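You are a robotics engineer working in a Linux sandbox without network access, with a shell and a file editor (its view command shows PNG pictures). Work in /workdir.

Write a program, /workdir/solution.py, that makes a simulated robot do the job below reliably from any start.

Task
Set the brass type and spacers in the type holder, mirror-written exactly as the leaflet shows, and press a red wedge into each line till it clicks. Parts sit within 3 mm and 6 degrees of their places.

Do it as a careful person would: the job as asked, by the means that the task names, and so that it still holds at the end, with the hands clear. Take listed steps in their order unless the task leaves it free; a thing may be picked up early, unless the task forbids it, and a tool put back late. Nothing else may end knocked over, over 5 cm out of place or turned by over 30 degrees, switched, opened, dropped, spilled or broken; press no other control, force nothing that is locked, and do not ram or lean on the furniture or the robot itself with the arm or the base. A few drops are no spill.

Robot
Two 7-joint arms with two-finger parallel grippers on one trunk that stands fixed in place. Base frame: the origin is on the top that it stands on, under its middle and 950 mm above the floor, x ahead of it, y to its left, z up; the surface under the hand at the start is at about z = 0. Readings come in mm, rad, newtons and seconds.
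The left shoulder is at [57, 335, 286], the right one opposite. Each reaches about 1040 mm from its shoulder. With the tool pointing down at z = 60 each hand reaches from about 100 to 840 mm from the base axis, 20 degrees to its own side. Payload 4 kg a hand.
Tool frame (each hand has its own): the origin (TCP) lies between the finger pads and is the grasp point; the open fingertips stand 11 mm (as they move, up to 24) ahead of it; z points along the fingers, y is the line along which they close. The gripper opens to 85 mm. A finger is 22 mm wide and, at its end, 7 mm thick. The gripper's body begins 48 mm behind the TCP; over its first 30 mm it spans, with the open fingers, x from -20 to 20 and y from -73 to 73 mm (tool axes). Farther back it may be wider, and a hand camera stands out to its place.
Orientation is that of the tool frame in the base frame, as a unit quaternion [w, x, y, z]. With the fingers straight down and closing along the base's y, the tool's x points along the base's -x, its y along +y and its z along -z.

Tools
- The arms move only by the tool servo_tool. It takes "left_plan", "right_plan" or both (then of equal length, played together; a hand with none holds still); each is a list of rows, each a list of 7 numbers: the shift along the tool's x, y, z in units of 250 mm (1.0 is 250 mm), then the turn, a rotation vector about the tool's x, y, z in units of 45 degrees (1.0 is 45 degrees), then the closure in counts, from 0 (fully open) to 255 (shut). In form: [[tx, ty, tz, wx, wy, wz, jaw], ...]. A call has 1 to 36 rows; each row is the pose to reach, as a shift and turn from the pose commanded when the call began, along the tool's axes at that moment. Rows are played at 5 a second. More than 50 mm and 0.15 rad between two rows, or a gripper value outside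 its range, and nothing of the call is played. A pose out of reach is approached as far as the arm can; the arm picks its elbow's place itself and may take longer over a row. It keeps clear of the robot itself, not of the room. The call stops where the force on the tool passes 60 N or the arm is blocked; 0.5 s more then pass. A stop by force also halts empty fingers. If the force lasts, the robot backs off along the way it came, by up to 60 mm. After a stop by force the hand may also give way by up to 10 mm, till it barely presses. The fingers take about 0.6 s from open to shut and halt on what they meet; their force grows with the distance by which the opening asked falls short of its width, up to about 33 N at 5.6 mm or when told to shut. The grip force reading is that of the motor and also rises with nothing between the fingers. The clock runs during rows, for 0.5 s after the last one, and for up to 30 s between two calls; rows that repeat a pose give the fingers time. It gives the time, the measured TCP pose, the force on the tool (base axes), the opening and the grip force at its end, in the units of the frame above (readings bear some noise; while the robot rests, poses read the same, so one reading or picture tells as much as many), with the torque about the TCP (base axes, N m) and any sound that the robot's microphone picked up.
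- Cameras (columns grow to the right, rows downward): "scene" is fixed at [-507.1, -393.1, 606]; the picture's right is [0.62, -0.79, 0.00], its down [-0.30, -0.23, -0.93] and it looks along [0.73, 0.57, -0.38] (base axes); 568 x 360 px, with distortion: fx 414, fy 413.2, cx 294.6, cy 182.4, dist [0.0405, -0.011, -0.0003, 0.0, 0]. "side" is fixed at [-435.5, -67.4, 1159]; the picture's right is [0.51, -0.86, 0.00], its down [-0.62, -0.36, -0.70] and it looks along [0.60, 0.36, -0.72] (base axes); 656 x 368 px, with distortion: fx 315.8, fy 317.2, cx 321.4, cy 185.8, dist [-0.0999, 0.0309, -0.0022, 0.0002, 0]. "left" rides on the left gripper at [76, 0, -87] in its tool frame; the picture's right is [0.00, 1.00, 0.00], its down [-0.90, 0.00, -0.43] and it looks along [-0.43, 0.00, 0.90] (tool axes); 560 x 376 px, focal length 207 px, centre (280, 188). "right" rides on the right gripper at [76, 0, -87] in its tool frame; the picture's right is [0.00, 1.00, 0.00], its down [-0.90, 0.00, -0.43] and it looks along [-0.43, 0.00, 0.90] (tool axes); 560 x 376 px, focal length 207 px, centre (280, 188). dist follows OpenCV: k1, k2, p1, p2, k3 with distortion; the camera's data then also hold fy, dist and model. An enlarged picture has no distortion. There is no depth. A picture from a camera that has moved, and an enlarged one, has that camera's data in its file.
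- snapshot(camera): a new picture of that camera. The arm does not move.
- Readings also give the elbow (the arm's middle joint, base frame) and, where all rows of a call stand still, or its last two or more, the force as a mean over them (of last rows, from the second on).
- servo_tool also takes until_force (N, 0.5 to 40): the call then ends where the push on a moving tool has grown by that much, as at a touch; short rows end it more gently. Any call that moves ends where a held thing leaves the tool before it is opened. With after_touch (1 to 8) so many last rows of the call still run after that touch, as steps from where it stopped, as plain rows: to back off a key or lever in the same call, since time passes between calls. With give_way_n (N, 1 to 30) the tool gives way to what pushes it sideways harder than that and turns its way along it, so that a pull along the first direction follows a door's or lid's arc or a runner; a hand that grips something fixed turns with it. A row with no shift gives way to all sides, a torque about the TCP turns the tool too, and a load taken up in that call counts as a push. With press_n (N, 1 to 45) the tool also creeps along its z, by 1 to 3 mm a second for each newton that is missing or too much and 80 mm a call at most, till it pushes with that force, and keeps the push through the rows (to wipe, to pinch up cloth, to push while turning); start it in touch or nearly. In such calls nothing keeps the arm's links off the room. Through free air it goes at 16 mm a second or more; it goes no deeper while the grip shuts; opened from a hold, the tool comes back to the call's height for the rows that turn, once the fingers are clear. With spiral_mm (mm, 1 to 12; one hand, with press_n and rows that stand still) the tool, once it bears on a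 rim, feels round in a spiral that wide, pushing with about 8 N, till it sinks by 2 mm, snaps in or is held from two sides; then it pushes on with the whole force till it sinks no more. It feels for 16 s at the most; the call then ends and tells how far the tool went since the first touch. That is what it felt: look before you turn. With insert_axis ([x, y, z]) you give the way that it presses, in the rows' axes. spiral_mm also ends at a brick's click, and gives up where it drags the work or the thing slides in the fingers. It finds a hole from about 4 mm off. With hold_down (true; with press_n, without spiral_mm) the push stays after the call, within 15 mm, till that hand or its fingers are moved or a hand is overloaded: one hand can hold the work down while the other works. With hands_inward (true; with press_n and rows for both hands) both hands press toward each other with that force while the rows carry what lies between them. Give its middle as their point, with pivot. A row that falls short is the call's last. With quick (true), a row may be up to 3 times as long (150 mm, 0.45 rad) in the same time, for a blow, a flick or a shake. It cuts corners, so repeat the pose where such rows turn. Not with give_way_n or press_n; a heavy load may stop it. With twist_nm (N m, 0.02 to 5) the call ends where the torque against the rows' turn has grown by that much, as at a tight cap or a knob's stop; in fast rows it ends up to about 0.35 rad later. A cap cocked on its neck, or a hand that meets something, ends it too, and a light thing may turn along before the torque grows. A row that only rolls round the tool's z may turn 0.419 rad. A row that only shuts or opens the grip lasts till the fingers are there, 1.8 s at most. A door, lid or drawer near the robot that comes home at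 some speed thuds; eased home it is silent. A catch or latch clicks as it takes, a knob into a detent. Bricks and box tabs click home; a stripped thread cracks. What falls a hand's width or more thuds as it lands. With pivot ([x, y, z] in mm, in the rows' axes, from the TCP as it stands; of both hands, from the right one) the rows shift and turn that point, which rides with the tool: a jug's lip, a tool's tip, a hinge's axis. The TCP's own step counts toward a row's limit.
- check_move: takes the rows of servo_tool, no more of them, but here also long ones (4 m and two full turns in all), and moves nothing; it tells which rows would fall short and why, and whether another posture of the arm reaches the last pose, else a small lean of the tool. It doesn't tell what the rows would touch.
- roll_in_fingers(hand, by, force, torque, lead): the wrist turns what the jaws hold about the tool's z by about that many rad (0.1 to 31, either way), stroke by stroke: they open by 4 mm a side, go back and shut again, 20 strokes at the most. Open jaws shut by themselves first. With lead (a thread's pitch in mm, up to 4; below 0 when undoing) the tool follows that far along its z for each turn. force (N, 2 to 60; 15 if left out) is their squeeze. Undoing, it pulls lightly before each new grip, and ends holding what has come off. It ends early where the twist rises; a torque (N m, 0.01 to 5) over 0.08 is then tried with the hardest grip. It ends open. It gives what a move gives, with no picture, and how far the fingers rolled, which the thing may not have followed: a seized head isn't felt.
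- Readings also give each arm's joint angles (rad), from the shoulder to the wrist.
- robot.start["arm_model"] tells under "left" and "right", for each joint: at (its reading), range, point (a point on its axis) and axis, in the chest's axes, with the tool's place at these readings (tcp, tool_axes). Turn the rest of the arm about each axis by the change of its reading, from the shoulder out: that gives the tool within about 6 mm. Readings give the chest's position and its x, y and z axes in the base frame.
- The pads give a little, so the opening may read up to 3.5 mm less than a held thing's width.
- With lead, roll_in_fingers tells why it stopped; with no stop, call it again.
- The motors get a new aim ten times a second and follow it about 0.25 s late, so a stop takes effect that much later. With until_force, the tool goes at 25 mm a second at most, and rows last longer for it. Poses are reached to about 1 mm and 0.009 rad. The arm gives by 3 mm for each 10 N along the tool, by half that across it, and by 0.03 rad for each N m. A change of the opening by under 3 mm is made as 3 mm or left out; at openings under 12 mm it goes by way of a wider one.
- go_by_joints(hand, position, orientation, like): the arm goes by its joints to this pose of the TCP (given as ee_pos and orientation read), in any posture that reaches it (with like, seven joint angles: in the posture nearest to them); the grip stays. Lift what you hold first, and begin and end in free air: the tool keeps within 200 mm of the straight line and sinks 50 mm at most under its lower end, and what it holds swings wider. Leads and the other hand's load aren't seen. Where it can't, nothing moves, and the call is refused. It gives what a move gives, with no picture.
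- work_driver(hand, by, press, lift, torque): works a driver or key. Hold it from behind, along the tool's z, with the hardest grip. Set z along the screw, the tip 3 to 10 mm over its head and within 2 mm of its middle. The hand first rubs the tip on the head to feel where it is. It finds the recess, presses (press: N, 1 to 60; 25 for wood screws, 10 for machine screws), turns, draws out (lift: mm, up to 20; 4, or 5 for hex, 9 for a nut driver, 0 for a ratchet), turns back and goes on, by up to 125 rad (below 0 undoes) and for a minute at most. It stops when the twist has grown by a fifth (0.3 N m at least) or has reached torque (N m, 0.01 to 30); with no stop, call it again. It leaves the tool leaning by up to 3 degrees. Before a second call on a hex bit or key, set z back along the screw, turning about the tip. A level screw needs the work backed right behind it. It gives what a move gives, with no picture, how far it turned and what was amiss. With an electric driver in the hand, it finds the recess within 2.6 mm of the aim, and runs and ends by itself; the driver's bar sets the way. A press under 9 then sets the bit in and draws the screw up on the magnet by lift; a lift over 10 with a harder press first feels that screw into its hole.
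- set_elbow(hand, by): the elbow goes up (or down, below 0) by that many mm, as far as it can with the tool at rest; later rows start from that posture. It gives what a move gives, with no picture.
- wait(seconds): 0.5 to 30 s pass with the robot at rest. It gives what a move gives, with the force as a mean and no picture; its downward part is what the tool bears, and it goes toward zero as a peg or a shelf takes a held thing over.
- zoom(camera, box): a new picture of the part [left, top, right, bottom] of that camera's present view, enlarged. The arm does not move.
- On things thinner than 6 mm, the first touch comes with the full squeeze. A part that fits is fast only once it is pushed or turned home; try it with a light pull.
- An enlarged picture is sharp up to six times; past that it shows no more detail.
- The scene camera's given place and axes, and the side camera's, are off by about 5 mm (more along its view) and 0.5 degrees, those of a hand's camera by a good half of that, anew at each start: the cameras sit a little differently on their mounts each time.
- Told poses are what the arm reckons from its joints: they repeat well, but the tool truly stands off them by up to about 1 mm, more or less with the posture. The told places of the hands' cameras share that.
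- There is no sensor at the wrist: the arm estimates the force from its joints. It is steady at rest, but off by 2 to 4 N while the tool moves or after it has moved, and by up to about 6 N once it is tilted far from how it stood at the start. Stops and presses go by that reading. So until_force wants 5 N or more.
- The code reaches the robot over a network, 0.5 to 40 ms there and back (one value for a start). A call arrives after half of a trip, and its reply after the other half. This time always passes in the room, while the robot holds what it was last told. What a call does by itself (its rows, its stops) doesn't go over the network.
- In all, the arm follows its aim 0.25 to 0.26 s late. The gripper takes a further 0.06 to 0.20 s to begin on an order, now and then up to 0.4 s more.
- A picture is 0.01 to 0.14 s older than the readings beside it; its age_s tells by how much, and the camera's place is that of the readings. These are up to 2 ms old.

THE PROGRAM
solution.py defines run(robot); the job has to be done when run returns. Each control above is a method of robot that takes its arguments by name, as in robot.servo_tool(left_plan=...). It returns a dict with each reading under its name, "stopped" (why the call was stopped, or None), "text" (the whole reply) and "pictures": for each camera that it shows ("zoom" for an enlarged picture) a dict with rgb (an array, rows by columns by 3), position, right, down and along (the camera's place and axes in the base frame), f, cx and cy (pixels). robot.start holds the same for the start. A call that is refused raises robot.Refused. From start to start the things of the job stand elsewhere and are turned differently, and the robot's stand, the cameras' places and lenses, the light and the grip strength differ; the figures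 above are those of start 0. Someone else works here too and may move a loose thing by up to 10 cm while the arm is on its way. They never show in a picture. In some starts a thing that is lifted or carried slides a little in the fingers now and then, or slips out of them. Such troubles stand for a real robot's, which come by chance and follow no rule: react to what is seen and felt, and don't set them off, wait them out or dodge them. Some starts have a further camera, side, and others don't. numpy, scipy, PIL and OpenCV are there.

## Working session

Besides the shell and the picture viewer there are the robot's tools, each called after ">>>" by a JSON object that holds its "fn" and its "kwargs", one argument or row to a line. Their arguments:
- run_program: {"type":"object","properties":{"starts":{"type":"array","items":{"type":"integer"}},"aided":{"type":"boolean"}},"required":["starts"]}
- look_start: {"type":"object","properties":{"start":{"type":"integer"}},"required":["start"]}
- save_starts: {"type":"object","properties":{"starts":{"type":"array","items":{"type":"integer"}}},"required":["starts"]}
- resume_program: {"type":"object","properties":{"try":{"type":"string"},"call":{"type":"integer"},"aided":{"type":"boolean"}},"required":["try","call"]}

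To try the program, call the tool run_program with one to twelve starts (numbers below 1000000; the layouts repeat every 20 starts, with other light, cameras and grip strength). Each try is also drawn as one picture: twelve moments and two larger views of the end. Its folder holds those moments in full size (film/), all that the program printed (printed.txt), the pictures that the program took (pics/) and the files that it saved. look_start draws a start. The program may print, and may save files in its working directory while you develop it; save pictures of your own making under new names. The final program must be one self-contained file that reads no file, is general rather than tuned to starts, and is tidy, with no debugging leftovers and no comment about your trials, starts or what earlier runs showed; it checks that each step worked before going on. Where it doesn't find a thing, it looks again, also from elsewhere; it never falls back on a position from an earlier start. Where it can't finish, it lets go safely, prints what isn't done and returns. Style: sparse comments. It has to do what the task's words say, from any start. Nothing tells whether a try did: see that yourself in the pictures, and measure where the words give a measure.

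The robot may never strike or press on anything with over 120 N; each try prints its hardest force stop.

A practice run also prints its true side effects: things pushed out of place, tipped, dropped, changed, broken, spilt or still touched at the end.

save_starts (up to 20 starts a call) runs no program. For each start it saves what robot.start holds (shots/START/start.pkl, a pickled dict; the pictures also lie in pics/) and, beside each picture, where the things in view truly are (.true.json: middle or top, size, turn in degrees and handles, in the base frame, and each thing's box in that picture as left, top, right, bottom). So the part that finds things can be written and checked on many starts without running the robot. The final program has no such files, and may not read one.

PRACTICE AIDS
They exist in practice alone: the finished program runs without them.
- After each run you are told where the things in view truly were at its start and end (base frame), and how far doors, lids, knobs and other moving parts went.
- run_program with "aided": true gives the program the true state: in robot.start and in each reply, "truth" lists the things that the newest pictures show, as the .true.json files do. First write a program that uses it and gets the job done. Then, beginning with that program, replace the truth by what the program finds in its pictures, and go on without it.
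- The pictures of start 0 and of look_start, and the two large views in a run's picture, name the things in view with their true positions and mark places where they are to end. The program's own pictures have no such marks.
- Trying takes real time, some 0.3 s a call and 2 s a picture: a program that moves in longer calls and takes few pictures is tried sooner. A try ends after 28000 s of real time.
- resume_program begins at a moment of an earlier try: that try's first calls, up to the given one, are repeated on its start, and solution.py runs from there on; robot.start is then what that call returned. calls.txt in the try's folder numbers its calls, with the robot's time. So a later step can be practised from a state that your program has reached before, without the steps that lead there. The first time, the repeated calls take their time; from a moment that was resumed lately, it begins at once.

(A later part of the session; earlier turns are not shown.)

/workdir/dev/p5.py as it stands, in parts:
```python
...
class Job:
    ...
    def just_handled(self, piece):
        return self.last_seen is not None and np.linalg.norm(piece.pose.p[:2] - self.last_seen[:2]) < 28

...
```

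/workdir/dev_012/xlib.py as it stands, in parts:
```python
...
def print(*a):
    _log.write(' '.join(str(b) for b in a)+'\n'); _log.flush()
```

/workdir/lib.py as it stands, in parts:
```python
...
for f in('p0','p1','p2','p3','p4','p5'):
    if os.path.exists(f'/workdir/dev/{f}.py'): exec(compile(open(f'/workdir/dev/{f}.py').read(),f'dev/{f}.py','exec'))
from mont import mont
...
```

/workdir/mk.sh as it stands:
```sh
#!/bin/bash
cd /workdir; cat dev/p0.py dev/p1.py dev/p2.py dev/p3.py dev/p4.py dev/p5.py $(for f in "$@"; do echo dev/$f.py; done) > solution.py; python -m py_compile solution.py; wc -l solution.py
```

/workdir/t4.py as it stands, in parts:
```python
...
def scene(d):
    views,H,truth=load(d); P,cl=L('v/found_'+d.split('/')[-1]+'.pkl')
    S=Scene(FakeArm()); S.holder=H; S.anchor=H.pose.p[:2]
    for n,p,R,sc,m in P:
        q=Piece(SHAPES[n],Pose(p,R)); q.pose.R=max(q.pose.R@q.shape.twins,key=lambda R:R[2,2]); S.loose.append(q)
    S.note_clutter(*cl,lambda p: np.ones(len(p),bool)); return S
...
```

View /workdir/o.png

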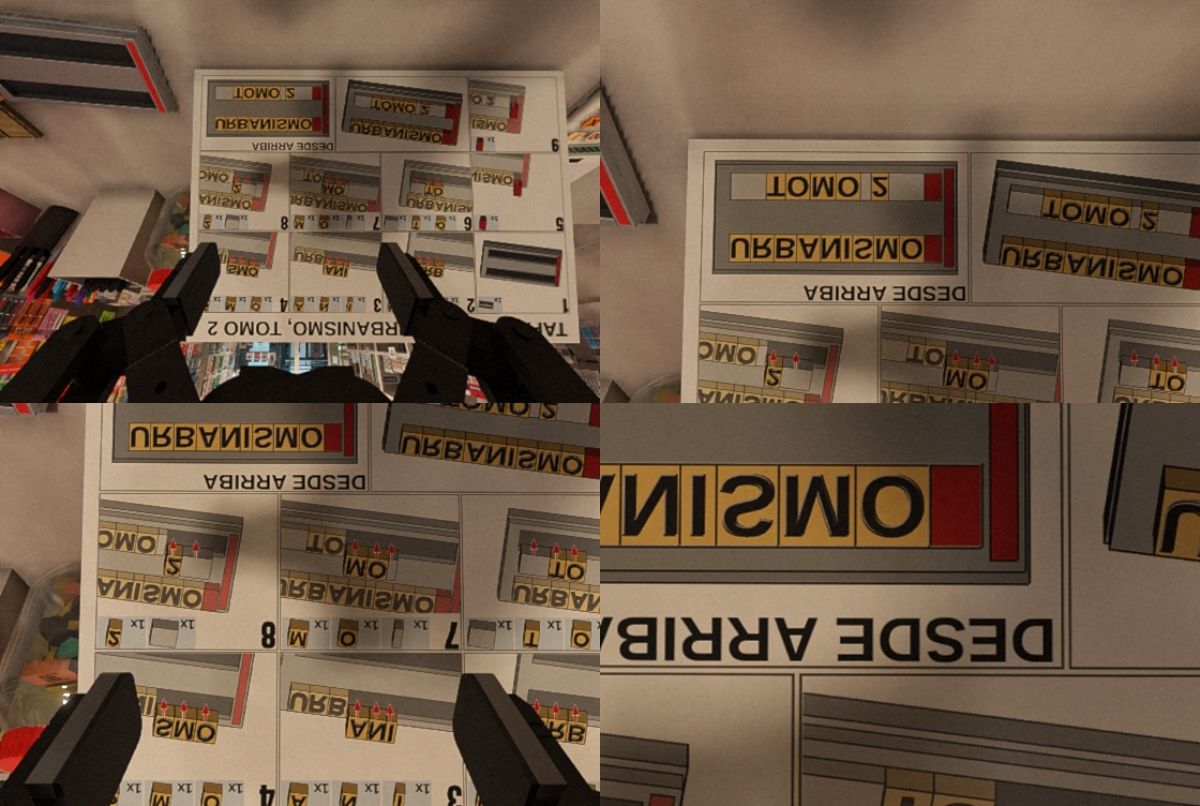

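```bash
cd /workdir && ls shots | tr '\n' ' '; ls shots/0 shots/0/pics 2>/dev/null | tr '\n' ' '; f=$(find shots/0 -name "*left*.true.json" | head -1); head -c 1200 $f; echo; grep -l -i -E "place|goal|target" $(find shots -name "*.true.json") | wc -l; head -c 600 start0/pics/000_left.json
```

```text
0 1 10 11 12 13 14 15 16 17 18 19 2 3 4 5 6 7 8 9 shots/0: pics start.pkl  shots/0/pics: 000_left.json 000_left.png 000_left.true.json 000_right.json 000_right.png 000_right.true.json 000_scene.json 000_scene.png 000_scene.true.json 000_side.json 000_side.png 000_side.true.json {"time_s": 0.0, "things": [{"name": "type holder", "centre": [319.0, 142.0, 13.0], "size": [185.0, 88.0, 25.0], "yaw": -95.0, "tilt": 0, "foot_top_z": [0.0, 25.0], "box": [91, 0, 240, 27]}, {"name": "brass letter u", "centre": [265.0, -170.0, 21.0], "size": [16.0, 21.0, 23.0], "yaw": -22.0, "tilt": 0, "foot_top_z": [9.0, 32.0]}, {"name": "brass letter r", "centre": [246.0, -224.0, 21.0], "size": [17.0, 21.0, 23.0], "yaw": 91.0, "tilt": 0, "foot_top_z": [9.0, 32.0]}, {"name": "brass letter b", "centre": [395.0, -55.0, 21.0], "size": [17.0, 21.0, 23.0], "yaw": -90.0, "tilt": 0, "foot_top_z": [9.0, 32.0], "box": [13, 34, 49, 56]}, {"name": "brass letter a", "centre": [201.0, -30.0, 9.0], "size": [18.0, 21.0, 23.0], "yaw": -97.0, "tilt": 90, "foot_top_z": [0.0, 18.0]}, {"name": "brass letter n", "centre": [352.0, -100.0, 21.0], "size": [15.0, 21.0, 23.0], "yaw": -27.0, "tilt": 0, "foot_top_z": [9.0, 32.0]}, {"name": "brass letter i", "centre": [217.0, -120.0, 12.0], "size": [9.0, 21.0, 23.0], "yaw": 3.0, "tilt": 0, "foot_top_z": [0.0, 23.0]}, {"name": "brass letter s", "centre": [301.0, -15.0, 21.0], "size": [16.0, 21.0, 23.0], "yaw": -90.0, "tilt": 0, "foot_top_z": [9.0, 32.0]}, {"nam
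0
{"position": [451.6, 286.8, 363.2], "right": [0.0047, 1.0, -0.0015], "down": [0.9021, -0.0036, 0.4316], "along": [0.4316, -0.0034, -0.9021], "f": 207.1, "cx": 280.0, "cy": 188.0, "age_s": 0.043}
```

View /workdir/start0/pics/000_left.png

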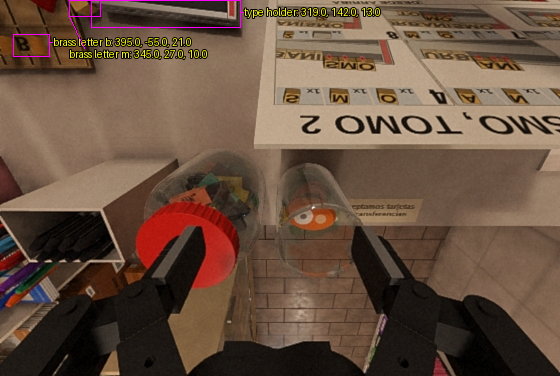

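```bash
cd /workdir && python - <<'E'
import cv2,numpy as np
I=cv2.imread('runs/002_start0/e2_zoom.png'); print(I.shape)
C=cv2.resize(I[140:270,95:350],None,fx=5,fy=5,interpolation=cv2.INTER_CUBIC); cv2.imwrite('o.png',C)
E
```

```text
(376, 560, 3)
```

View /workdir/o.png

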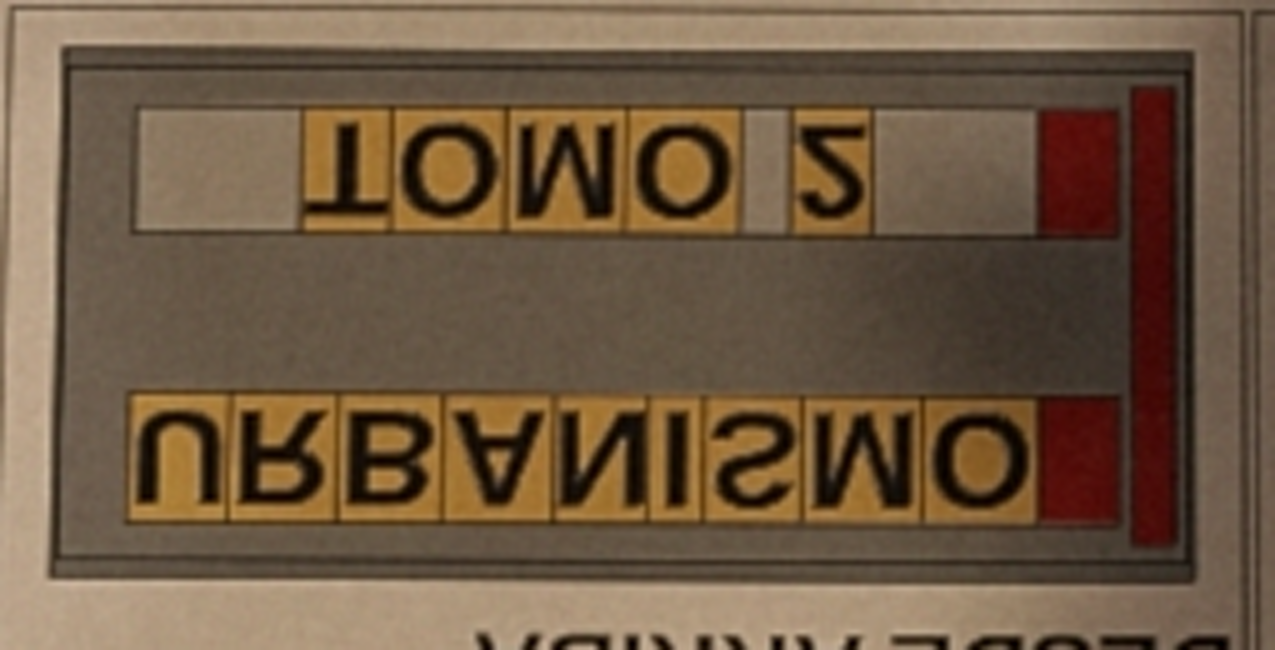

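```bash
cd /workdir && python - <<'E'
import cv2,numpy as np
np.set_printoptions(precision=1,suppress=True,linewidth=200)
H=cv2.getPerspectiveTransform(np.float32([[64,47],[1193,52],[1195,581],[51,576]]),np.float32([[-92.5,-44],[92.5,-44],[92.5,44],[-92.5,44]]))
f=lambda P: cv2.perspectiveTransform(np.float32(P)[None],H)[0][:,0]
e1=f([[x,457] for x in (128,229,336,443,554,649,703,803,921,1037,1119)]); e2=f([[x,170] for x in (135,303,391,505,627,742,791,873,1038,1118)])
for e in (e1,e2): print('edges',e,'\nmiddles',(e[1:]+e[:-1])/2,'\nwidths',np.diff(e))
# true end positions along the line, from the holder's middle
print('41',np.array([118,134,152,169,185,197,210,227,246])-190, np.array([123,144,160,179,198,211])-190)
print('47',np.array([124,141,158,176,192,204,217,234,253])-197, np.array([130,151,167,186,205,218])-197)
print('50',np.array([68,84,101,119,135,147,160,177,196])-140, np.array([73,94,110,129,148,161])-140)
E
```

```text
edges [-80.5 -64.1 -46.8 -29.4 -11.4   4.   12.8  29.   48.1  66.9  80.2] 
middles [-72.3 -55.4 -38.1 -20.4  -3.7   8.4  20.9  38.6  57.5  73.6] 
widths [16.4 17.4 17.4 18.  15.4  8.8 16.2 19.1 18.8 13.3]
edges [-80.4 -53.  -38.6 -20.   -0.   18.7  26.7  40.1  67.1  80.2] 
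middles [-66.7 -45.8 -29.3 -10.    9.3  22.7  33.4  53.6  73.6] 
widths [27.4 14.4 18.6 19.9 18.8  8.  13.4 27.  13.1]
41 [-72 -56 -38 -21  -5   7  20  37  56] [-67 -46 -30 -11   8  21]
47 [-73 -56 -39 -21  -5   7  20  37  56] [-67 -46 -30 -11   8  21]
50 [-72 -56 -39 -21  -5   7  20  37  56] [-67 -46 -30 -11   8  21]
```

```bash
cd /workdir && cat > sub.py <<'E'
def sub(f,a,b):
    f='/workdir/dev/'+f+'.py'; s=open(f).read(); assert s.count(a)==1,(f,a,s.count(a)); open(f,'w').write(s.replace(a,b))
E
python - <<'E'
from sub import sub
sub('p5','''        for piece in self.scene.loose:
            if (piece.sure and shape.glyph''','''        for piece in sorted(self.scene.loose, key=lambda p: not self.just_handled(p)):
            if (piece.sure and shape.glyph''')
E
./mk.sh dbg; grep -h -E "found (E|L) " runs/01[123]*/log.txt | awk '{print $4, $(NF-5), $(NF-4), $(NF-3), $(NF-2)}' | awk '{print $1, ($5>7&&$5<11)?"in tray":"other"}' | sort | uniq -c; grep -h -E "found (E|L) " runs/01[123]*/log.txt | grep -v -E " 1\.\] lean" | cut -c1-120
```

```text
1747 solution.py
     19 E in tray
      2 E other
     19 L in tray
      3 L other
[174 662]   found L sc 39 m 0.57 at [458.8 190.9   6.3] up [-1. -0.  0.] lean 0 low 0.0 yaw 46
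[63 243]   found L sc 43 m 0.59 at [258.7 160.7  13.1] up [-1.  0. -0.] lean 1 low 6.7 yaw 135
[62 269]   found L sc 12 m 0.39 at [ 242.1 -218.8    6.5] up [ 1. -0.  0.] lean 1 low 0.1 yaw -89
[510 1749]   found E sc 72 m 0.72 at [415.  180.6   7.1] up [1. 0. 0.] lean 1 low -0.1 yaw 7
[63 267]   found E sc 18 m 0.41 at [211.2 -68.7   7.9] up [-1. -0. -0.] lean 3 low 0.4 yaw 90
```

>>> {"fn": "run_program", "kwargs": {
  "starts": [42,44,46,48,49,51,52,53,54,55,56,57]
}}

```text
start 42: the program did not end by itself; ended at 80 s after 64 calls; force stops 0; side effects: none; picture: runs/014_start42/film.png
truly, at the start (base frame, mm): type holder middle [368.0, 294.0, 13.0], turned -86.0 degrees; brass letter u middle [352.0, 55.0, 21.0], turned -90.0 degrees; brass letter r middle [398.0, -65.0, 21.0], turned -90.0 degrees; brass letter b middle [446.0, 95.0, 21.0], turned -90.0 degrees; brass letter a middle [446.0, 135.0, 21.0], turned -90.0 degrees; brass letter n middle [399.0, 95.0, 21.0], turned -90.0 degrees; brass letter i middle [310.0, -17.0, 21.0], turned -4.0 degrees; brass letter s middle [402.0, 59.0, 21.0], turned 64.0 degrees; brass letter m middle [445.0, -65.0, 21.0], turned -90.0 degrees; brass letter o middle [410.0, 134.0, 21.0], turned 12.0 degrees; wide spacer middle [351.0, -65.0, 19.0], turned -90.0 degrees; brass letter t middle [307.0, 176.0, 12.0], turned -92.0 degrees; brass letter o middle [313.0, -66.0, 21.0], turned -122.0 degrees; brass letter m middle [259.0, 161.0, 10.0], turned -45.0 degrees; brass letter o middle [398.0, -25.0, 21.0], turned -90.0 degrees; thin spacer middle [351.0, -25.0, 19.0], turned -90.0 degrees
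truly, at the end (base frame, mm): type holder middle [368.0, 294.0, 13.0], turned -86.0 degrees; brass letter u middle [352.0, 55.0, 21.0], turned -90.0 degrees; brass letter r middle [398.0, -65.0, 21.0], turned -90.0 degrees; brass letter b middle [446.0, 95.0, 21.0], turned -90.0 degrees; brass letter a middle [446.0, 135.0, 21.0], turned -90.0 degrees; brass letter n middle [399.0, 95.0, 21.0], turned -90.0 degrees; brass letter i middle [310.0, -17.0, 21.0], turned -4.0 degrees; brass letter s middle [402.0, 59.0, 21.0], turned 64.0 degrees; brass letter m middle [445.0, -65.0, 21.0], turned -90.0 degrees; brass letter o middle [410.0, 134.0, 21.0], turned 12.0 degrees; wide spacer middle [351.0, -65.0, 19.0], turned -90.0 degrees; brass letter t middle [307.0, 176.0, 12.0], turned -92.0 degrees; brass letter o middle [313.0, -66.0, 21.0], turned -122.0 degrees; brass letter m middle [259.0, 161.0, 10.0], turned -45.0 degrees; brass letter o middle [398.0, -25.0, 21.0], turned -90.0 degrees; thin spacer middle [351.0, -25.0, 19.0], turned -90.0 degrees

start 44: the program did not end by itself; ended at 78 s after 64 calls; force stops 0; side effects: none; picture: runs/014_start44/film.png
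truly, at the start (base frame, mm): type holder middle [301.0, 95.0, 13.0], turned -86.0 degrees; brass letter u middle [300.0, -69.0, 21.0], turned 39.0 degrees; brass letter r middle [349.0, -265.0, 21.0], turned -90.0 degrees; brass letter b middle [310.0, -28.0, 12.0], turned 148.0 degrees; brass letter a middle [353.0, -140.0, 21.0], turned -137.0 degrees; brass letter n middle [349.0, -105.0, 21.0], turned -90.0 degrees; brass letter i middle [309.0, -152.0, 21.0], turned -107.0 degrees; brass letter s middle [196.0, -124.0, 11.0], turned 100.0 degrees; brass letter m middle [396.0, -265.0, 21.0], turned -90.0 degrees; brass letter o middle [206.0, -55.0, 9.0], turned 156.0 degrees; wide spacer middle [302.0, -265.0, 19.0], turned -90.0 degrees; brass letter t middle [350.0, -184.0, 21.0], turned -47.0 degrees; brass letter o middle [253.0, -25.0, 12.0], turned 90.0 degrees; brass letter m middle [349.0, -65.0, 21.0], turned -90.0 degrees; brass letter o middle [349.0, -225.0, 21.0], turned -90.0 degrees; thin spacer middle [302.0, -225.0, 19.0], turned -90.0 degrees
truly, at the end (base frame, mm): type holder middle [301.0, 95.0, 13.0], turned -86.0 degrees; brass letter u middle [300.0, -69.0, 21.0], turned 39.0 degrees; brass letter r middle [349.0, -265.0, 21.0], turned -90.0 degrees; brass letter b middle [310.0, -28.0, 12.0], turned 148.0 degrees; brass letter a middle [353.0, -140.0, 21.0], turned -137.0 degrees; brass letter n middle [349.0, -105.0, 21.0], turned -90.0 degrees; brass letter i middle [309.0, -152.0, 21.0], turned -107.0 degrees; brass letter s middle [196.0, -124.0, 11.0], turned 100.0 degrees; brass letter m middle [396.0, -265.0, 21.0], turned -90.0 degrees; brass letter o middle [206.0, -55.0, 9.0], turned 156.0 degrees; wide spacer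 middle [302.0, -265.0, 19.0], turned -90.0 degrees; brass letter t middle [350.0, -184.0, 21.0], turned -47.0 degrees; brass letter o middle [253.0, -25.0, 12.0], turned 90.0 degrees; brass letter m middle [349.0, -65.0, 21.0], turned -90.0 degrees; brass letter o middle [349.0, -225.0, 21.0], turned -90.0 degrees; thin spacer middle [302.0, -225.0, 19.0], turned -90.0 degrees

start 46: the program ran to its end; ended at 1070 s after 579 calls; force stops 0; side effects: none; picture: runs/014_start46/film.png
truly, at the start (base frame, mm): type holder middle [316.0, 243.0, 13.0], turned -95.0 degrees; brass letter u middle [217.0, 63.0, 12.0], turned -1.0 degrees; brass letter r middle [348.0, -115.0, 21.0], turned -90.0 degrees; brass letter b middle [353.0, 120.0, 12.0], turned 104.0 degrees; brass letter a middle [396.0, 85.0, 21.0], turned -90.0 degrees; brass letter n middle [382.0, 39.0, 21.0], turned -177.0 degrees; brass letter i middle [395.0, -35.0, 21.0], turned -90.0 degrees; brass letter s middle [315.0, -2.0, 21.0], turned -178.0 degrees; brass letter m middle [395.0, -115.0, 21.0], turned -90.0 degrees; brass letter o middle [348.0, 5.0, 21.0], turned -90.0 degrees; wide spacer middle [253.0, -119.0, 19.0], turned -85.0 degrees; brass letter t middle [301.0, 45.0, 21.0], turned -90.0 degrees; brass letter o middle [348.0, -35.0, 21.0], turned -90.0 degrees; brass letter m middle [349.0, 85.0, 21.0], turned -90.0 degrees; brass letter o middle [264.0, 13.0, 21.0], turned 86.0 degrees; thin spacer middle [401.0, 134.0, 10.0], turned -161.0 degrees
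truly, at the end (base frame, mm): type holder middle [316.0, 243.0, 13.0], turned -95.0 degrees; brass letter u middle [333.0, 169.0, 28.0], turned -95.0 degrees; brass letter r middle [335.0, 186.0, 28.0], turned -95.0 degrees; brass letter b middle [336.0, 203.0, 28.0], turned -95.0 degrees; brass letter a middle [337.0, 220.0, 28.0], turned -95.0 degrees; brass letter n middle [339.0, 236.0, 28.0], turned 85.0 degrees; brass letter i middle [340.0, 248.0, 28.0], turned 85.0 degrees; brass letter s middle [341.0, 261.0, 28.0], turned -95.0 degrees; brass letter m middle [343.0, 278.0, 28.0], turned -95.0 degrees; brass letter o middle [289.0, 215.0, 28.0], turned -95.0 degrees; wide spacer middle [286.0, 178.0, 26.0], turned -95.0 degrees; brass letter t middle [287.0, 199.0, 28.0], turned -95.0 degrees; brass letter o middle [292.0, 253.0, 28.0], turned -95.0 degrees; brass letter m middle [291.0, 234.0, 28.0], turned -95.0 degrees; brass letter o middle [344.0, 297.0, 28.0], turned 86.0 degrees; thin spacer middle [294.0, 267.0, 26.0], turned 85.0 degrees
Both lines are set and their wedges have clicked.

start 48: the program ran to its end; ended at 1004 s after 560 calls; force stops 0; side effects: none; picture: runs/014_start48/film.png
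truly, at the start (base frame, mm): type holder middle [294.0, 96.0, 13.0], turned -92.0 degrees; brass letter u middle [209.0, -122.0, 8.0], turned 176.0 degrees; brass letter r middle [348.0, -265.0, 21.0], turned -90.0 degrees; brass letter b middle [410.0, -23.0, 12.0], turned -95.0 degrees; brass letter a middle [394.0, -99.0, 21.0], turned 113.0 degrees; brass letter n middle [348.0, -105.0, 21.0], turned -90.0 degrees; brass letter i middle [200.0, -44.0, 5.0], turned 96.0 degrees; brass letter s middle [323.0, -28.0, 12.0], turned 91.0 degrees; brass letter m middle [395.0, -265.0, 21.0], turned -90.0 degrees; brass letter o middle [404.0, -190.0, 21.0], turned 66.0 degrees; wide spacer middle [301.0, -265.0, 19.0], turned -90.0 degrees; brass letter t middle [301.0, -105.0, 21.0], turned -90.0 degrees; brass letter o middle [348.0, -185.0, 21.0], turned -90.0 degrees; brass letter m middle [348.0, -65.0, 21.0], turned -90.0 degrees; brass letter o middle [348.0, -225.0, 21.0], turned -90.0 degrees; thin spacer middle [301.0, -225.0, 19.0], turned -90.0 degrees
truly, at the end (base frame, mm): type holder middle [294.0, 96.0, 13.0], turned -92.0 degrees; brass letter u middle [315.0, 23.0, 28.0], turned -92.0 degrees; brass letter r middle [316.0, 39.0, 28.0], turned -92.0 degrees; brass letter b middle [317.0, 56.0, 28.0], turned -92.0 degrees; brass letter a middle [317.0, 74.0, 28.0], turned -92.0 degrees; brass letter n middle [317.0, 90.0, 28.0], turned -92.0 degrees; brass letter i middle [318.0, 102.0, 28.0], turned 88.0 degrees; brass letter s middle [318.0, 115.0, 28.0], turned -92.0 degrees; brass letter m middle [319.0, 132.0, 28.0], turned -92.0 degrees; brass letter o middle [270.0, 105.0, 28.0], turned 88.0 degrees; wide spacer middle [271.0, 149.0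, 26.0], turned -92.0 degrees; brass letter t middle [268.0, 50.0, 28.0], turned -92.0 degrees; brass letter o middle [319.0, 151.0, 28.0], turned -92.0 degrees; brass letter m middle [269.0, 86.0, 28.0], turned -92.0 degrees; brass letter o middle [269.0, 67.0, 28.0], turned -92.0 degrees; thin spacer middle [270.0, 118.0, 26.0], turned -92.0 degrees
Both lines are set and their wedges have clicked.

start 49: the program ran to its end; ended at 929 s after 588 calls; force stops 0; side effects: bt two1 is still touched; picture: runs/014_start49/film.png
truly, at the start (base frame, mm): type holder middle [365.0, 296.0, 13.0], turned -86.0 degrees; brass letter u middle [306.0, -65.0, 21.0], turned -50.0 degrees; brass letter r middle [359.0, -17.0, 21.0], turned 95.0 degrees; brass letter b middle [446.0, 95.0, 21.0], turned -90.0 degrees; brass letter a middle [446.0, 135.0, 21.0], turned -90.0 degrees; brass letter n middle [377.0, 184.0, 8.0], turned -5.0 degrees; brass letter i middle [362.0, -53.0, 21.0], turned 103.0 degrees; brass letter s middle [352.0, 135.0, 21.0], turned -90.0 degrees; brass letter m middle [445.0, -65.0, 21.0], turned -90.0 degrees; brass letter o middle [399.0, 55.0, 21.0], turned -90.0 degrees; wide spacer middle [422.0, 171.0, 10.0], turned 177.0 degrees; brass letter t middle [352.0, 95.0, 21.0], turned -90.0 degrees; brass letter o middle [399.0, 15.0, 21.0], turned -90.0 degrees; brass letter m middle [461.0, 171.0, 12.0], turned -113.0 degrees; brass letter o middle [400.0, -65.0, 21.0], turned -19.0 degrees; thin spacer middle [312.0, -16.0, 19.0], turned -127.0 degrees
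truly, at the end (base frame, mm): type holder middle [365.0, 296.0, 13.0], turned -86.0 degrees; brass letter u middle [393.0, 225.0, 28.0], turned -86.0 degrees; brass letter r middle [393.0, 242.0, 28.0], turned -86.0 degrees; brass letter b middle [392.0, 259.0, 28.0], turned -86.0 degrees; brass letter a middle [391.0, 277.0, 28.0], turned -86.0 degrees; brass letter n middle [389.0, 293.0, 28.0], turned 94.0 degrees; brass letter i middle [388.0, 305.0, 28.0], turned 94.0 degrees; brass letter s middle [388.0, 317.0, 28.0], turned -86.0 degrees; brass letter m middle [386.0, 335.0, 28.0], turned -86.0 degrees; brass letter o middle [340.0, 303.0, 28.0], turned -86.0 degrees; wide spacer middle [422.0, 171.0, 10.0], turned 177.0 degrees; brass letter t middle [344.0, 248.0, 28.0], turned -86.0 degrees; brass letter o middle [343.0, 265.0, 28.0], turned -86.0 degrees; brass letter m middle [342.0, 284.0, 28.0], turned -86.0 degrees; brass letter o middle [385.0, 354.0, 28.0], turned -86.0 degrees; thin spacer middle [340.0, 316.0, 26.0], turned -86.0 degrees
Not done: the 2 could not be set in line 2; line 2 still lacks 2 wide wedge

start 51: the program ran to its end; ended at 718 s after 438 calls; force stops 0; side effects: none; picture: runs/014_start51/film.png
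truly, at the start (base frame, mm): type holder middle [291.0, 143.0, 13.0], turned -95.0 degrees; brass letter u middle [302.0, -95.0, 21.0], turned -90.0 degrees; brass letter r middle [389.0, -131.0, 21.0], turned 31.0 degrees; brass letter b middle [396.0, -55.0, 21.0], turned -90.0 degrees; brass letter a middle [395.0, -15.0, 21.0], turned -90.0 degrees; brass letter n middle [349.0, -55.0, 21.0], turned -90.0 degrees; brass letter i middle [256.0, -182.0, 21.0], turned 1.0 degrees; brass letter s middle [302.0, -15.0, 21.0], turned -90.0 degrees; brass letter m middle [396.0, -215.0, 21.0], turned -90.0 degrees; brass letter o middle [349.0, -95.0, 21.0], turned -90.0 degrees; wide spacer middle [306.0, -138.0, 19.0], turned 7.0 degrees; brass letter t middle [302.0, -55.0, 21.0], turned -90.0 degrees; brass letter o middle [299.0, 22.0, 12.0], turned -121.0 degrees; brass letter m middle [348.0, -15.0, 21.0], turned -90.0 degrees; brass letter o middle [259.0, -100.0, 21.0], turned 123.0 degrees; thin spacer middle [349.0, 19.0, 10.0], turned 89.0 degrees
truly, at the end (base frame, mm): type holder middle [291.0, 143.0, 13.0], turned -95.0 degrees; brass letter u middle [309.0, 69.0, 28.0], turned -95.0 degrees; brass letter r middle [311.0, 86.0, 28.0], turned -95.0 degrees; brass letter b middle [312.0, 103.0, 28.0], turned -95.0 degrees; brass letter a middle [313.0, 120.0, 28.0], turned -95.0 degrees; brass letter n middle [315.0, 137.0, 28.0], turned -95.0 degrees; brass letter i middle [316.0, 149.0, 28.0], turned -95.0 degrees; brass letter s middle [317.0, 161.0, 28.0], turned -95.0 degrees; brass letter m middle [318.0, 178.0, 28.0], turned -95.0 degrees; brass letter o middle [268.0, 154.0, 28.0], turned -95.0 degrees; wide spacer middle [272.0, 198.0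, 26.0], turned -95.0 degrees; brass letter t middle [263.0, 99.0, 28.0], turned -95.0 degrees; brass letter o middle [320.0, 197.0, 28.0], turned -95.0 degrees; brass letter m middle [266.0, 135.0, 28.0], turned -95.0 degrees; brass letter o middle [265.0, 116.0, 28.0], turned 85.0 degrees; thin spacer middle [269.0, 167.0, 26.0], turned 85.0 degrees
Both lines are set and their wedges have clicked.

start 52: the program ran to its end; ended at 949 s after 534 calls; force stops 0; side effects: none; picture: runs/014_start52/film.png
truly, at the start (base frame, mm): type holder middle [350.0, 190.0, 13.0], turned -90.0 degrees; brass letter u middle [351.0, -45.0, 21.0], turned -90.0 degrees; brass letter r middle [398.0, -165.0, 21.0], turned -90.0 degrees; brass letter b middle [313.0, 74.0, 12.0], turned -176.0 degrees; brass letter a middle [392.0, -6.0, 21.0], turned -136.0 degrees; brass letter n middle [299.0, -41.0, 21.0], turned -37.0 degrees; brass letter i middle [356.0, -123.0, 21.0], turned 74.0 degrees; brass letter s middle [266.0, 28.0, 12.0], turned -88.0 degrees; brass letter m middle [445.0, -165.0, 21.0], turned -90.0 degrees; brass letter o middle [308.0, -162.0, 21.0], turned -148.0 degrees; wide spacer middle [351.0, -165.0, 19.0], turned -90.0 degrees; brass letter t middle [276.0, 76.0, 12.0], turned -107.0 degrees; brass letter o middle [398.0, -85.0, 21.0], turned -90.0 degrees; brass letter m middle [399.0, 35.0, 21.0], turned -90.0 degrees; brass letter o middle [451.0, -89.0, 21.0], turned -10.0 degrees; thin spacer middle [301.0, -87.0, 19.0], turned -163.0 degrees
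truly, at the end (base frame, mm): type holder middle [350.0, 190.0, 13.0], turned -90.0 degrees; brass letter u middle [374.0, 118.0, 28.0], turned -90.0 degrees; brass letter r middle [374.0, 134.0, 28.0], turned -90.0 degrees; brass letter b middle [374.0, 151.0, 28.0], turned -90.0 degrees; brass letter a middle [374.0, 169.0, 28.0], turned -90.0 degrees; brass letter n middle [374.0, 185.0, 28.0], turned -90.0 degrees; brass letter i middle [374.0, 197.0, 28.0], turned 90.0 degrees; brass letter s middle [374.0, 210.0, 28.0], turned -90.0 degrees; brass letter m middle [374.0, 227.0, 28.0], turned -90.0 degrees; brass letter o middle [374.0, 246.0, 28.0], turned -90.0 degrees; wide spacer middle [326.0, 242.0, 26.0], turned -90.0 degrees; brass letter t middle [326.0, 144.0, 28.0], turned -90.0 degrees; brass letter o middle [326.0, 198.0, 28.0], turned -90.0 degrees; brass letter m middle [326.0, 179.0, 28.0], turned -90.0 degrees; brass letter o middle [326.0, 160.0, 28.0], turned -90.0 degrees; thin spacer middle [326.0, 211.0, 26.0], turned 90.0 degrees
Both lines are set and their wedges have clicked.

start 53: the program ran to its end; ended at 922 s after 525 calls; force stops 0; side effects: none; picture: runs/014_start53/film.png
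truly, at the start (base frame, mm): type holder middle [303.0, 191.0, 13.0], turned -89.0 degrees; brass letter u middle [254.0, -24.0, 21.0], turned 104.0 degrees; brass letter r middle [344.0, -61.0, 21.0], turned -88.0 degrees; brass letter b middle [297.0, -87.0, 21.0], turned -92.0 degrees; brass letter a middle [356.0, 78.0, 11.0], turned -2.0 degrees; brass letter n middle [339.0, -10.0, 21.0], turned -89.0 degrees; brass letter i middle [396.0, -24.0, 21.0], turned -78.0 degrees; brass letter s middle [301.0, 25.0, 21.0], turned -90.0 degrees; brass letter m middle [396.0, -175.0, 21.0], turned -90.0 degrees; brass letter o middle [253.0, -173.0, 21.0], turned -24.0 degrees; wide spacer middle [302.0, -175.0, 19.0], turned -90.0 degrees; brass letter t middle [387.0, 20.0, 21.0], turned 156.0 degrees; brass letter o middle [349.0, -95.0, 21.0], turned -90.0 degrees; brass letter m middle [348.0, 25.0, 21.0], turned -90.0 degrees; brass letter o middle [250.0, -100.0, 21.0], turned 20.0 degrees; thin spacer middle [302.0, -135.0, 19.0], turned -90.0 degrees
truly, at the end (base frame, mm): type holder middle [303.0, 191.0, 13.0], turned -89.0 degrees; brass letter u middle [328.0, 119.0, 28.0], turned -89.0 degrees; brass letter r middle [328.0, 136.0, 28.0], turned -89.0 degrees; brass letter b middle [328.0, 153.0, 28.0], turned -89.0 degrees; brass letter a middle [327.0, 170.0, 28.0], turned -89.0 degrees; brass letter n middle [327.0, 187.0, 28.0], turned -89.0 degrees; brass letter i middle [327.0, 199.0, 28.0], turned -89.0 degrees; brass letter s middle [327.0, 211.0, 28.0], turned -89.0 degrees; brass letter m middle [327.0, 229.0, 28.0], turned -89.0 degrees; brass letter o middle [326.0, 248.0, 28.0], turned -89.0 degrees; wide spacer middle [278.0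, 244.0, 26.0], turned -89.0 degrees; brass letter t middle [280.0, 145.0, 28.0], turned -89.0 degrees; brass letter o middle [279.0, 199.0, 28.0], turned -89.0 degrees; brass letter m middle [279.0, 180.0, 28.0], turned -89.0 degrees; brass letter o middle [279.0, 161.0, 28.0], turned -89.0 degrees; thin spacer middle [279.0, 212.0, 26.0], turned -89.0 degrees
Both lines are set and their wedges have clicked.

start 54: the program ran to its end; ended at 1206 s after 698 calls; force stops 0; side effects: none; picture: runs/014_start54/film.png
truly, at the start (base frame, mm): type holder middle [300.0, 240.0, 13.0], turned -90.0 degrees; brass letter u middle [397.0, 132.0, 12.0], turned -55.0 degrees; brass letter r middle [353.0, -118.0, 21.0], turned -89.0 degrees; brass letter b middle [396.0, 43.0, 21.0], turned -89.0 degrees; brass letter a middle [395.0, 83.0, 21.0], turned -89.0 degrees; brass letter n middle [349.0, 42.0, 21.0], turned -89.0 degrees; brass letter i middle [398.0, -37.0, 21.0], turned -89.0 degrees; brass letter s middle [301.0, 81.0, 21.0], turned -89.0 degrees; brass letter m middle [400.0, -117.0, 21.0], turned -89.0 degrees; brass letter o middle [212.0, 92.0, 15.0], turned -82.0 degrees; wide spacer middle [258.0, -81.0, 19.0], turned 118.0 degrees; brass letter t middle [302.0, 41.0, 21.0], turned -89.0 degrees; brass letter o middle [347.0, 9.0, 21.0], turned -179.0 degrees; brass letter m middle [348.0, 82.0, 21.0], turned -89.0 degrees; brass letter o middle [352.0, -78.0, 21.0], turned -89.0 degrees; thin spacer middle [343.0, 123.0, 10.0], turned 62.0 degrees
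truly, at the end (base frame, mm): type holder middle [300.0, 240.0, 13.0], turned -90.0 degrees; brass letter u middle [324.0, 168.0, 28.0], turned -90.0 degrees; brass letter r middle [324.0, 184.0, 28.0], turned -90.0 degrees; brass letter b middle [324.0, 202.0, 28.0], turned -90.0 degrees; brass letter a middle [324.0, 219.0, 28.0], turned -90.0 degrees; brass letter n middle [324.0, 235.0, 28.0], turned -90.0 degrees; brass letter i middle [324.0, 247.0, 28.0], turned -90.0 degrees; brass letter s middle [324.0, 260.0, 28.0], turned -90.0 degrees; brass letter m middle [324.0, 277.0, 28.0], turned -90.0 degrees; brass letter o middle [276.0, 248.0, 28.0], turned 90.0 degrees; brass letter t middle [276.0, 194.0, 28.0], turned -90.0 degrees; brass letter o middle [276.0, 210.0, 28.0], turned 90.0 degrees; brass letter m middle [276.0, 229.0, 28.0], turned -90.0 degrees; brass letter o middle [324.0, 296.0, 28.0], turned -90.0 degrees; thin spacer middle [276.0, 261.0, 26.0], turned -90.0 degrees; brass figure two middle [276.0, 272.0, 28.0], turned -90.0 degrees
Not done: the wedge could not be set in line 2; line 2 still lacks wedge

start 55: the program ran to its end; ended at 1192 s after 689 calls; force stops 0; side effects: none; picture: runs/014_start55/film.png
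truly, at the start (base frame, mm): type holder middle [350.0, 190.0, 13.0], turned -90.0 degrees; brass letter u middle [351.0, -45.0, 21.0], turned -90.0 degrees; brass letter r middle [398.0, -165.0, 21.0], turned -90.0 degrees; brass letter b middle [452.0, 29.0, 21.0], turned -45.0 degrees; brass letter a middle [393.0, 28.0, 21.0], turned 169.0 degrees; brass letter n middle [398.0, -5.0, 21.0], turned -90.0 degrees; brass letter i middle [400.0, 74.0, 12.0], turned 136.0 degrees; brass letter s middle [263.0, 12.0, 15.0], turned 73.0 degrees; brass letter m middle [295.0, -159.0, 21.0], turned 107.0 degrees; brass letter o middle [398.0, -45.0, 21.0], turned -90.0 degrees; wide spacer middle [351.0, -165.0, 19.0], turned -90.0 degrees; brass letter t middle [250.0, -56.0, 11.0], turned 62.0 degrees; brass letter o middle [398.0, -85.0, 21.0], turned -90.0 degrees; brass letter m middle [309.0, -5.0, 21.0], turned -87.0 degrees; brass letter o middle [398.0, -125.0, 21.0], turned -90.0 degrees; thin spacer middle [355.0, 44.0, 19.0], turned 119.0 degrees
truly, at the end (base frame, mm): type holder middle [350.0, 190.0, 13.0], turned -90.0 degrees; brass letter u middle [374.0, 118.0, 28.0], turned -90.0 degrees; brass letter r middle [374.0, 134.0, 28.0], turned -90.0 degrees; brass letter b middle [374.0, 151.0, 28.0], turned -90.0 degrees; brass letter a middle [374.0, 169.0, 28.0], turned -90.0 degrees; brass letter n middle [374.0, 185.0, 28.0], turned -90.0 degrees; brass letter i middle [374.0, 197.0, 28.0], turned 90.0 degrees; brass letter s middle [374.0, 210.0, 28.0], turned -90.0 degrees; brass letter m middle [326.0, 179.0, 28.0], turned -90.0 degrees; brass letter o middle [374.0, 246.0, 28.0], turned -90.0 degrees; wide spacer middle [326.0, 242.0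, 26.0], turned -90.0 degrees; brass letter t middle [326.0, 144.0, 28.0], turned -90.0 degrees; brass letter o middle [326.0, 160.0, 28.0], turned -90.0 degrees; brass letter m middle [374.0, 227.0, 28.0], turned -90.0 degrees; brass letter o middle [326.0, 198.0, 28.0], turned -90.0 degrees; thin spacer middle [326.0, 211.0, 26.0], turned 90.0 degrees
Both lines are set and their wedges have clicked.

start 56: the program ran to its end; ended at 785 s after 470 calls; force stops 0; side effects: none; picture: runs/014_start56/film.png
truly, at the start (base frame, mm): type holder middle [350.0, 140.0, 13.0], turned -90.0 degrees; brass letter u middle [359.0, -112.0, 21.0], turned -87.0 degrees; brass letter r middle [414.0, -103.0, 21.0], turned -5.0 degrees; brass letter b middle [341.0, 23.0, 12.0], turned 87.0 degrees; brass letter a middle [449.0, -28.0, 21.0], turned -87.0 degrees; brass letter n middle [353.0, -79.0, 21.0], turned 178.0 degrees; brass letter i middle [367.0, -162.0, 21.0], turned -77.0 degrees; brass letter s middle [355.0, -32.0, 21.0], turned -87.0 degrees; brass letter m middle [459.0, -228.0, 21.0], turned -87.0 degrees; brass letter o middle [439.0, 34.0, 12.0], turned -58.0 degrees; wide spacer middle [312.0, -158.0, 19.0], turned 16.0 degrees; brass letter t middle [378.0, 23.0, 12.0], turned 127.0 degrees; brass letter o middle [408.0, -150.0, 21.0], turned -87.0 degrees; brass letter m middle [402.0, -30.0, 21.0], turned -87.0 degrees; brass letter o middle [410.0, -190.0, 21.0], turned -87.0 degrees; thin spacer middle [286.0, 28.0, 10.0], turned 2.0 degrees
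truly, at the end (base frame, mm): type holder middle [350.0, 140.0, 13.0], turned -90.0 degrees; brass letter u middle [374.0, 68.0, 28.0], turned -90.0 degrees; brass letter r middle [374.0, 84.0, 28.0], turned -90.0 degrees; brass letter b middle [374.0, 101.0, 28.0], turned -90.0 degrees; brass letter a middle [374.0, 119.0, 28.0], turned -90.0 degrees; brass letter n middle [374.0, 135.0, 28.0], turned 90.0 degrees; brass letter i middle [374.0, 147.0, 28.0], turned -90.0 degrees; brass letter s middle [374.0, 160.0, 28.0], turned -90.0 degrees; brass letter m middle [374.0, 177.0, 28.0], turned -90.0 degrees; brass letter o middle [326.0, 148.0, 28.0], turned -90.0 degrees; wide spacer middle [326.0, 73.0, 26.0], turned -90.0 degrees; brass letter t middle [326.0, 94.0, 28.0], turned -90.0 degrees; brass letter o middle [374.0, 196.0, 28.0], turned -90.0 degrees; brass letter m middle [326.0, 129.0, 28.0], turned -90.0 degrees; brass letter o middle [326.0, 110.0, 28.0], turned -90.0 degrees; thin spacer middle [326.0, 161.0, 26.0], turned -90.0 degrees
Both lines are set and their wedges have clicked.

start 57: the program did not end by itself; ended at 76 s after 63 calls; force stops 0; side effects: none; picture: runs/014_start57/film.png
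truly, at the start (base frame, mm): type holder middle [355.0, 196.0, 13.0], turned -94.0 degrees; brass letter u middle [443.0, 70.0, 12.0], turned 1.0 degrees; brass letter r middle [398.0, -165.0, 21.0], turned -90.0 degrees; brass letter b middle [445.0, -5.0, 21.0], turned -90.0 degrees; brass letter a middle [445.0, 35.0, 21.0], turned -90.0 degrees; brass letter n middle [398.0, -5.0, 21.0], turned -90.0 degrees; brass letter i middle [445.0, -85.0, 21.0], turned -90.0 degrees; brass letter s middle [303.0, -164.0, 21.0], turned -2.0 degrees; brass letter m middle [445.0, -165.0, 21.0], turned -90.0 degrees; brass letter o middle [398.0, -45.0, 21.0], turned -90.0 degrees; wide spacer middle [351.0, -165.0, 19.0], turned -90.0 degrees; brass letter t middle [351.0, -5.0, 21.0], turned -90.0 degrees; brass letter o middle [263.0, -90.0, 16.0], turned -32.0 degrees; brass letter m middle [398.0, 35.0, 21.0], turned -90.0 degrees; brass letter o middle [397.0, -85.0, 21.0], turned -76.0 degrees; thin spacer middle [341.0, 71.0, 10.0], turned 56.0 degrees
truly, at the end (base frame, mm): type holder middle [355.0, 196.0, 13.0], turned -94.0 degrees; brass letter u middle [443.0, 70.0, 12.0], turned 1.0 degrees; brass letter r middle [398.0, -165.0, 21.0], turned -90.0 degrees; brass letter b middle [445.0, -5.0, 21.0], turned -90.0 degrees; brass letter a middle [445.0, 35.0, 21.0], turned -90.0 degrees; brass letter n middle [398.0, -5.0, 21.0], turned -90.0 degrees; brass letter i middle [445.0, -85.0, 21.0], turned -90.0 degrees; brass letter s middle [303.0, -164.0, 21.0], turned -2.0 degrees; brass letter m middle [445.0, -165.0, 21.0], turned -90.0 degrees; brass letter o middle [398.0, -45.0, 21.0], turned -90.0 degrees; wide spacer middle [351.0, -165.0,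 19.0], turned -90.0 degrees; brass letter t middle [351.0, -5.0, 21.0], turned -90.0 degrees; brass letter o middle [263.0, -90.0, 16.0], turned -32.0 degrees; brass letter m middle [398.0, 35.0, 21.0], turned -90.0 degrees; brass letter o middle [397.0, -85.0, 21.0], turned -76.0 degrees; thin spacer middle [341.0, 71.0, 10.0], turned 56.0 degrees
```

```bash
cd /workdir; for s in 42 44 57; do cat runs/014_start$s/printed.txt | tail -5; tail -2 runs/014_start$s/log.txt | cut -c1-150; tail -2 runs/014_start$s/calls.txt | cut -c1-150; ls runs/014_start$s | grep -v view | tr '\n' ' '; echo; done; free -m; cat /sys/fs/cgroup/memory.max /sys/fs/cgroup/memory.peak /sys/fs/cgroup/memory.events 2>/dev/null; dmesg 2>/dev/null | tail -5; df -h /workdir | tail -1
```

```text
[6 29] holder 0.79 [368. 296.   0.] -88.00
[23 77] mount [-0.23  0.81  0.96] [ 0.3 -0.  -0.1] holder [367.86 293.87   0.  ] [  0.    0.1 -85.7] match 0.86 [np.float64(0.86), np.float64(0.88), n
63 80.4 s servo_tool
64 80.4 s zoom
calls.txt film film.png log.txt moves.txt pics printed.txt solution.py survey0064.pkl 
[6 28] holder 0.85 [300.  94.   0.] -84.00
[22 80] mount [1.38 0.03 3.88] [ 0.1 -0.  -0.5] holder [300.34  94.59  -0.  ] [ -0.    0.1 -85.4] match 0.85 [np.float64(0.87), np.float64(0.9), np.fl
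63 78.4 s servo_tool
64 78.4 s zoom
calls.txt film film.png log.txt moves.txt pics printed.txt solution.py survey0064.pkl 
[5 19] holder 0.87 [354. 198.   0.] -92.00
[21 75] mount [ 1.12 -0.19  4.63] [ 0.2 -0.   0.1] holder [353.98 196.13   0.  ] [ -0.1   0.1 -94. ] match 0.86 [np.float64(0.89), np.float64(0.82), n
62 75.8 s servo_tool
63 75.8 s zoom
calls.txt film film.png log.txt moves.txt pics printed.txt solution.py survey0063.pkl 
               total        used        free      shared  buff/cache   available
Mem:            3984         340        3684          13         165        3643
Swap:              0           0           0
/dev/vda        252G  7.4G   74G  10% /
```

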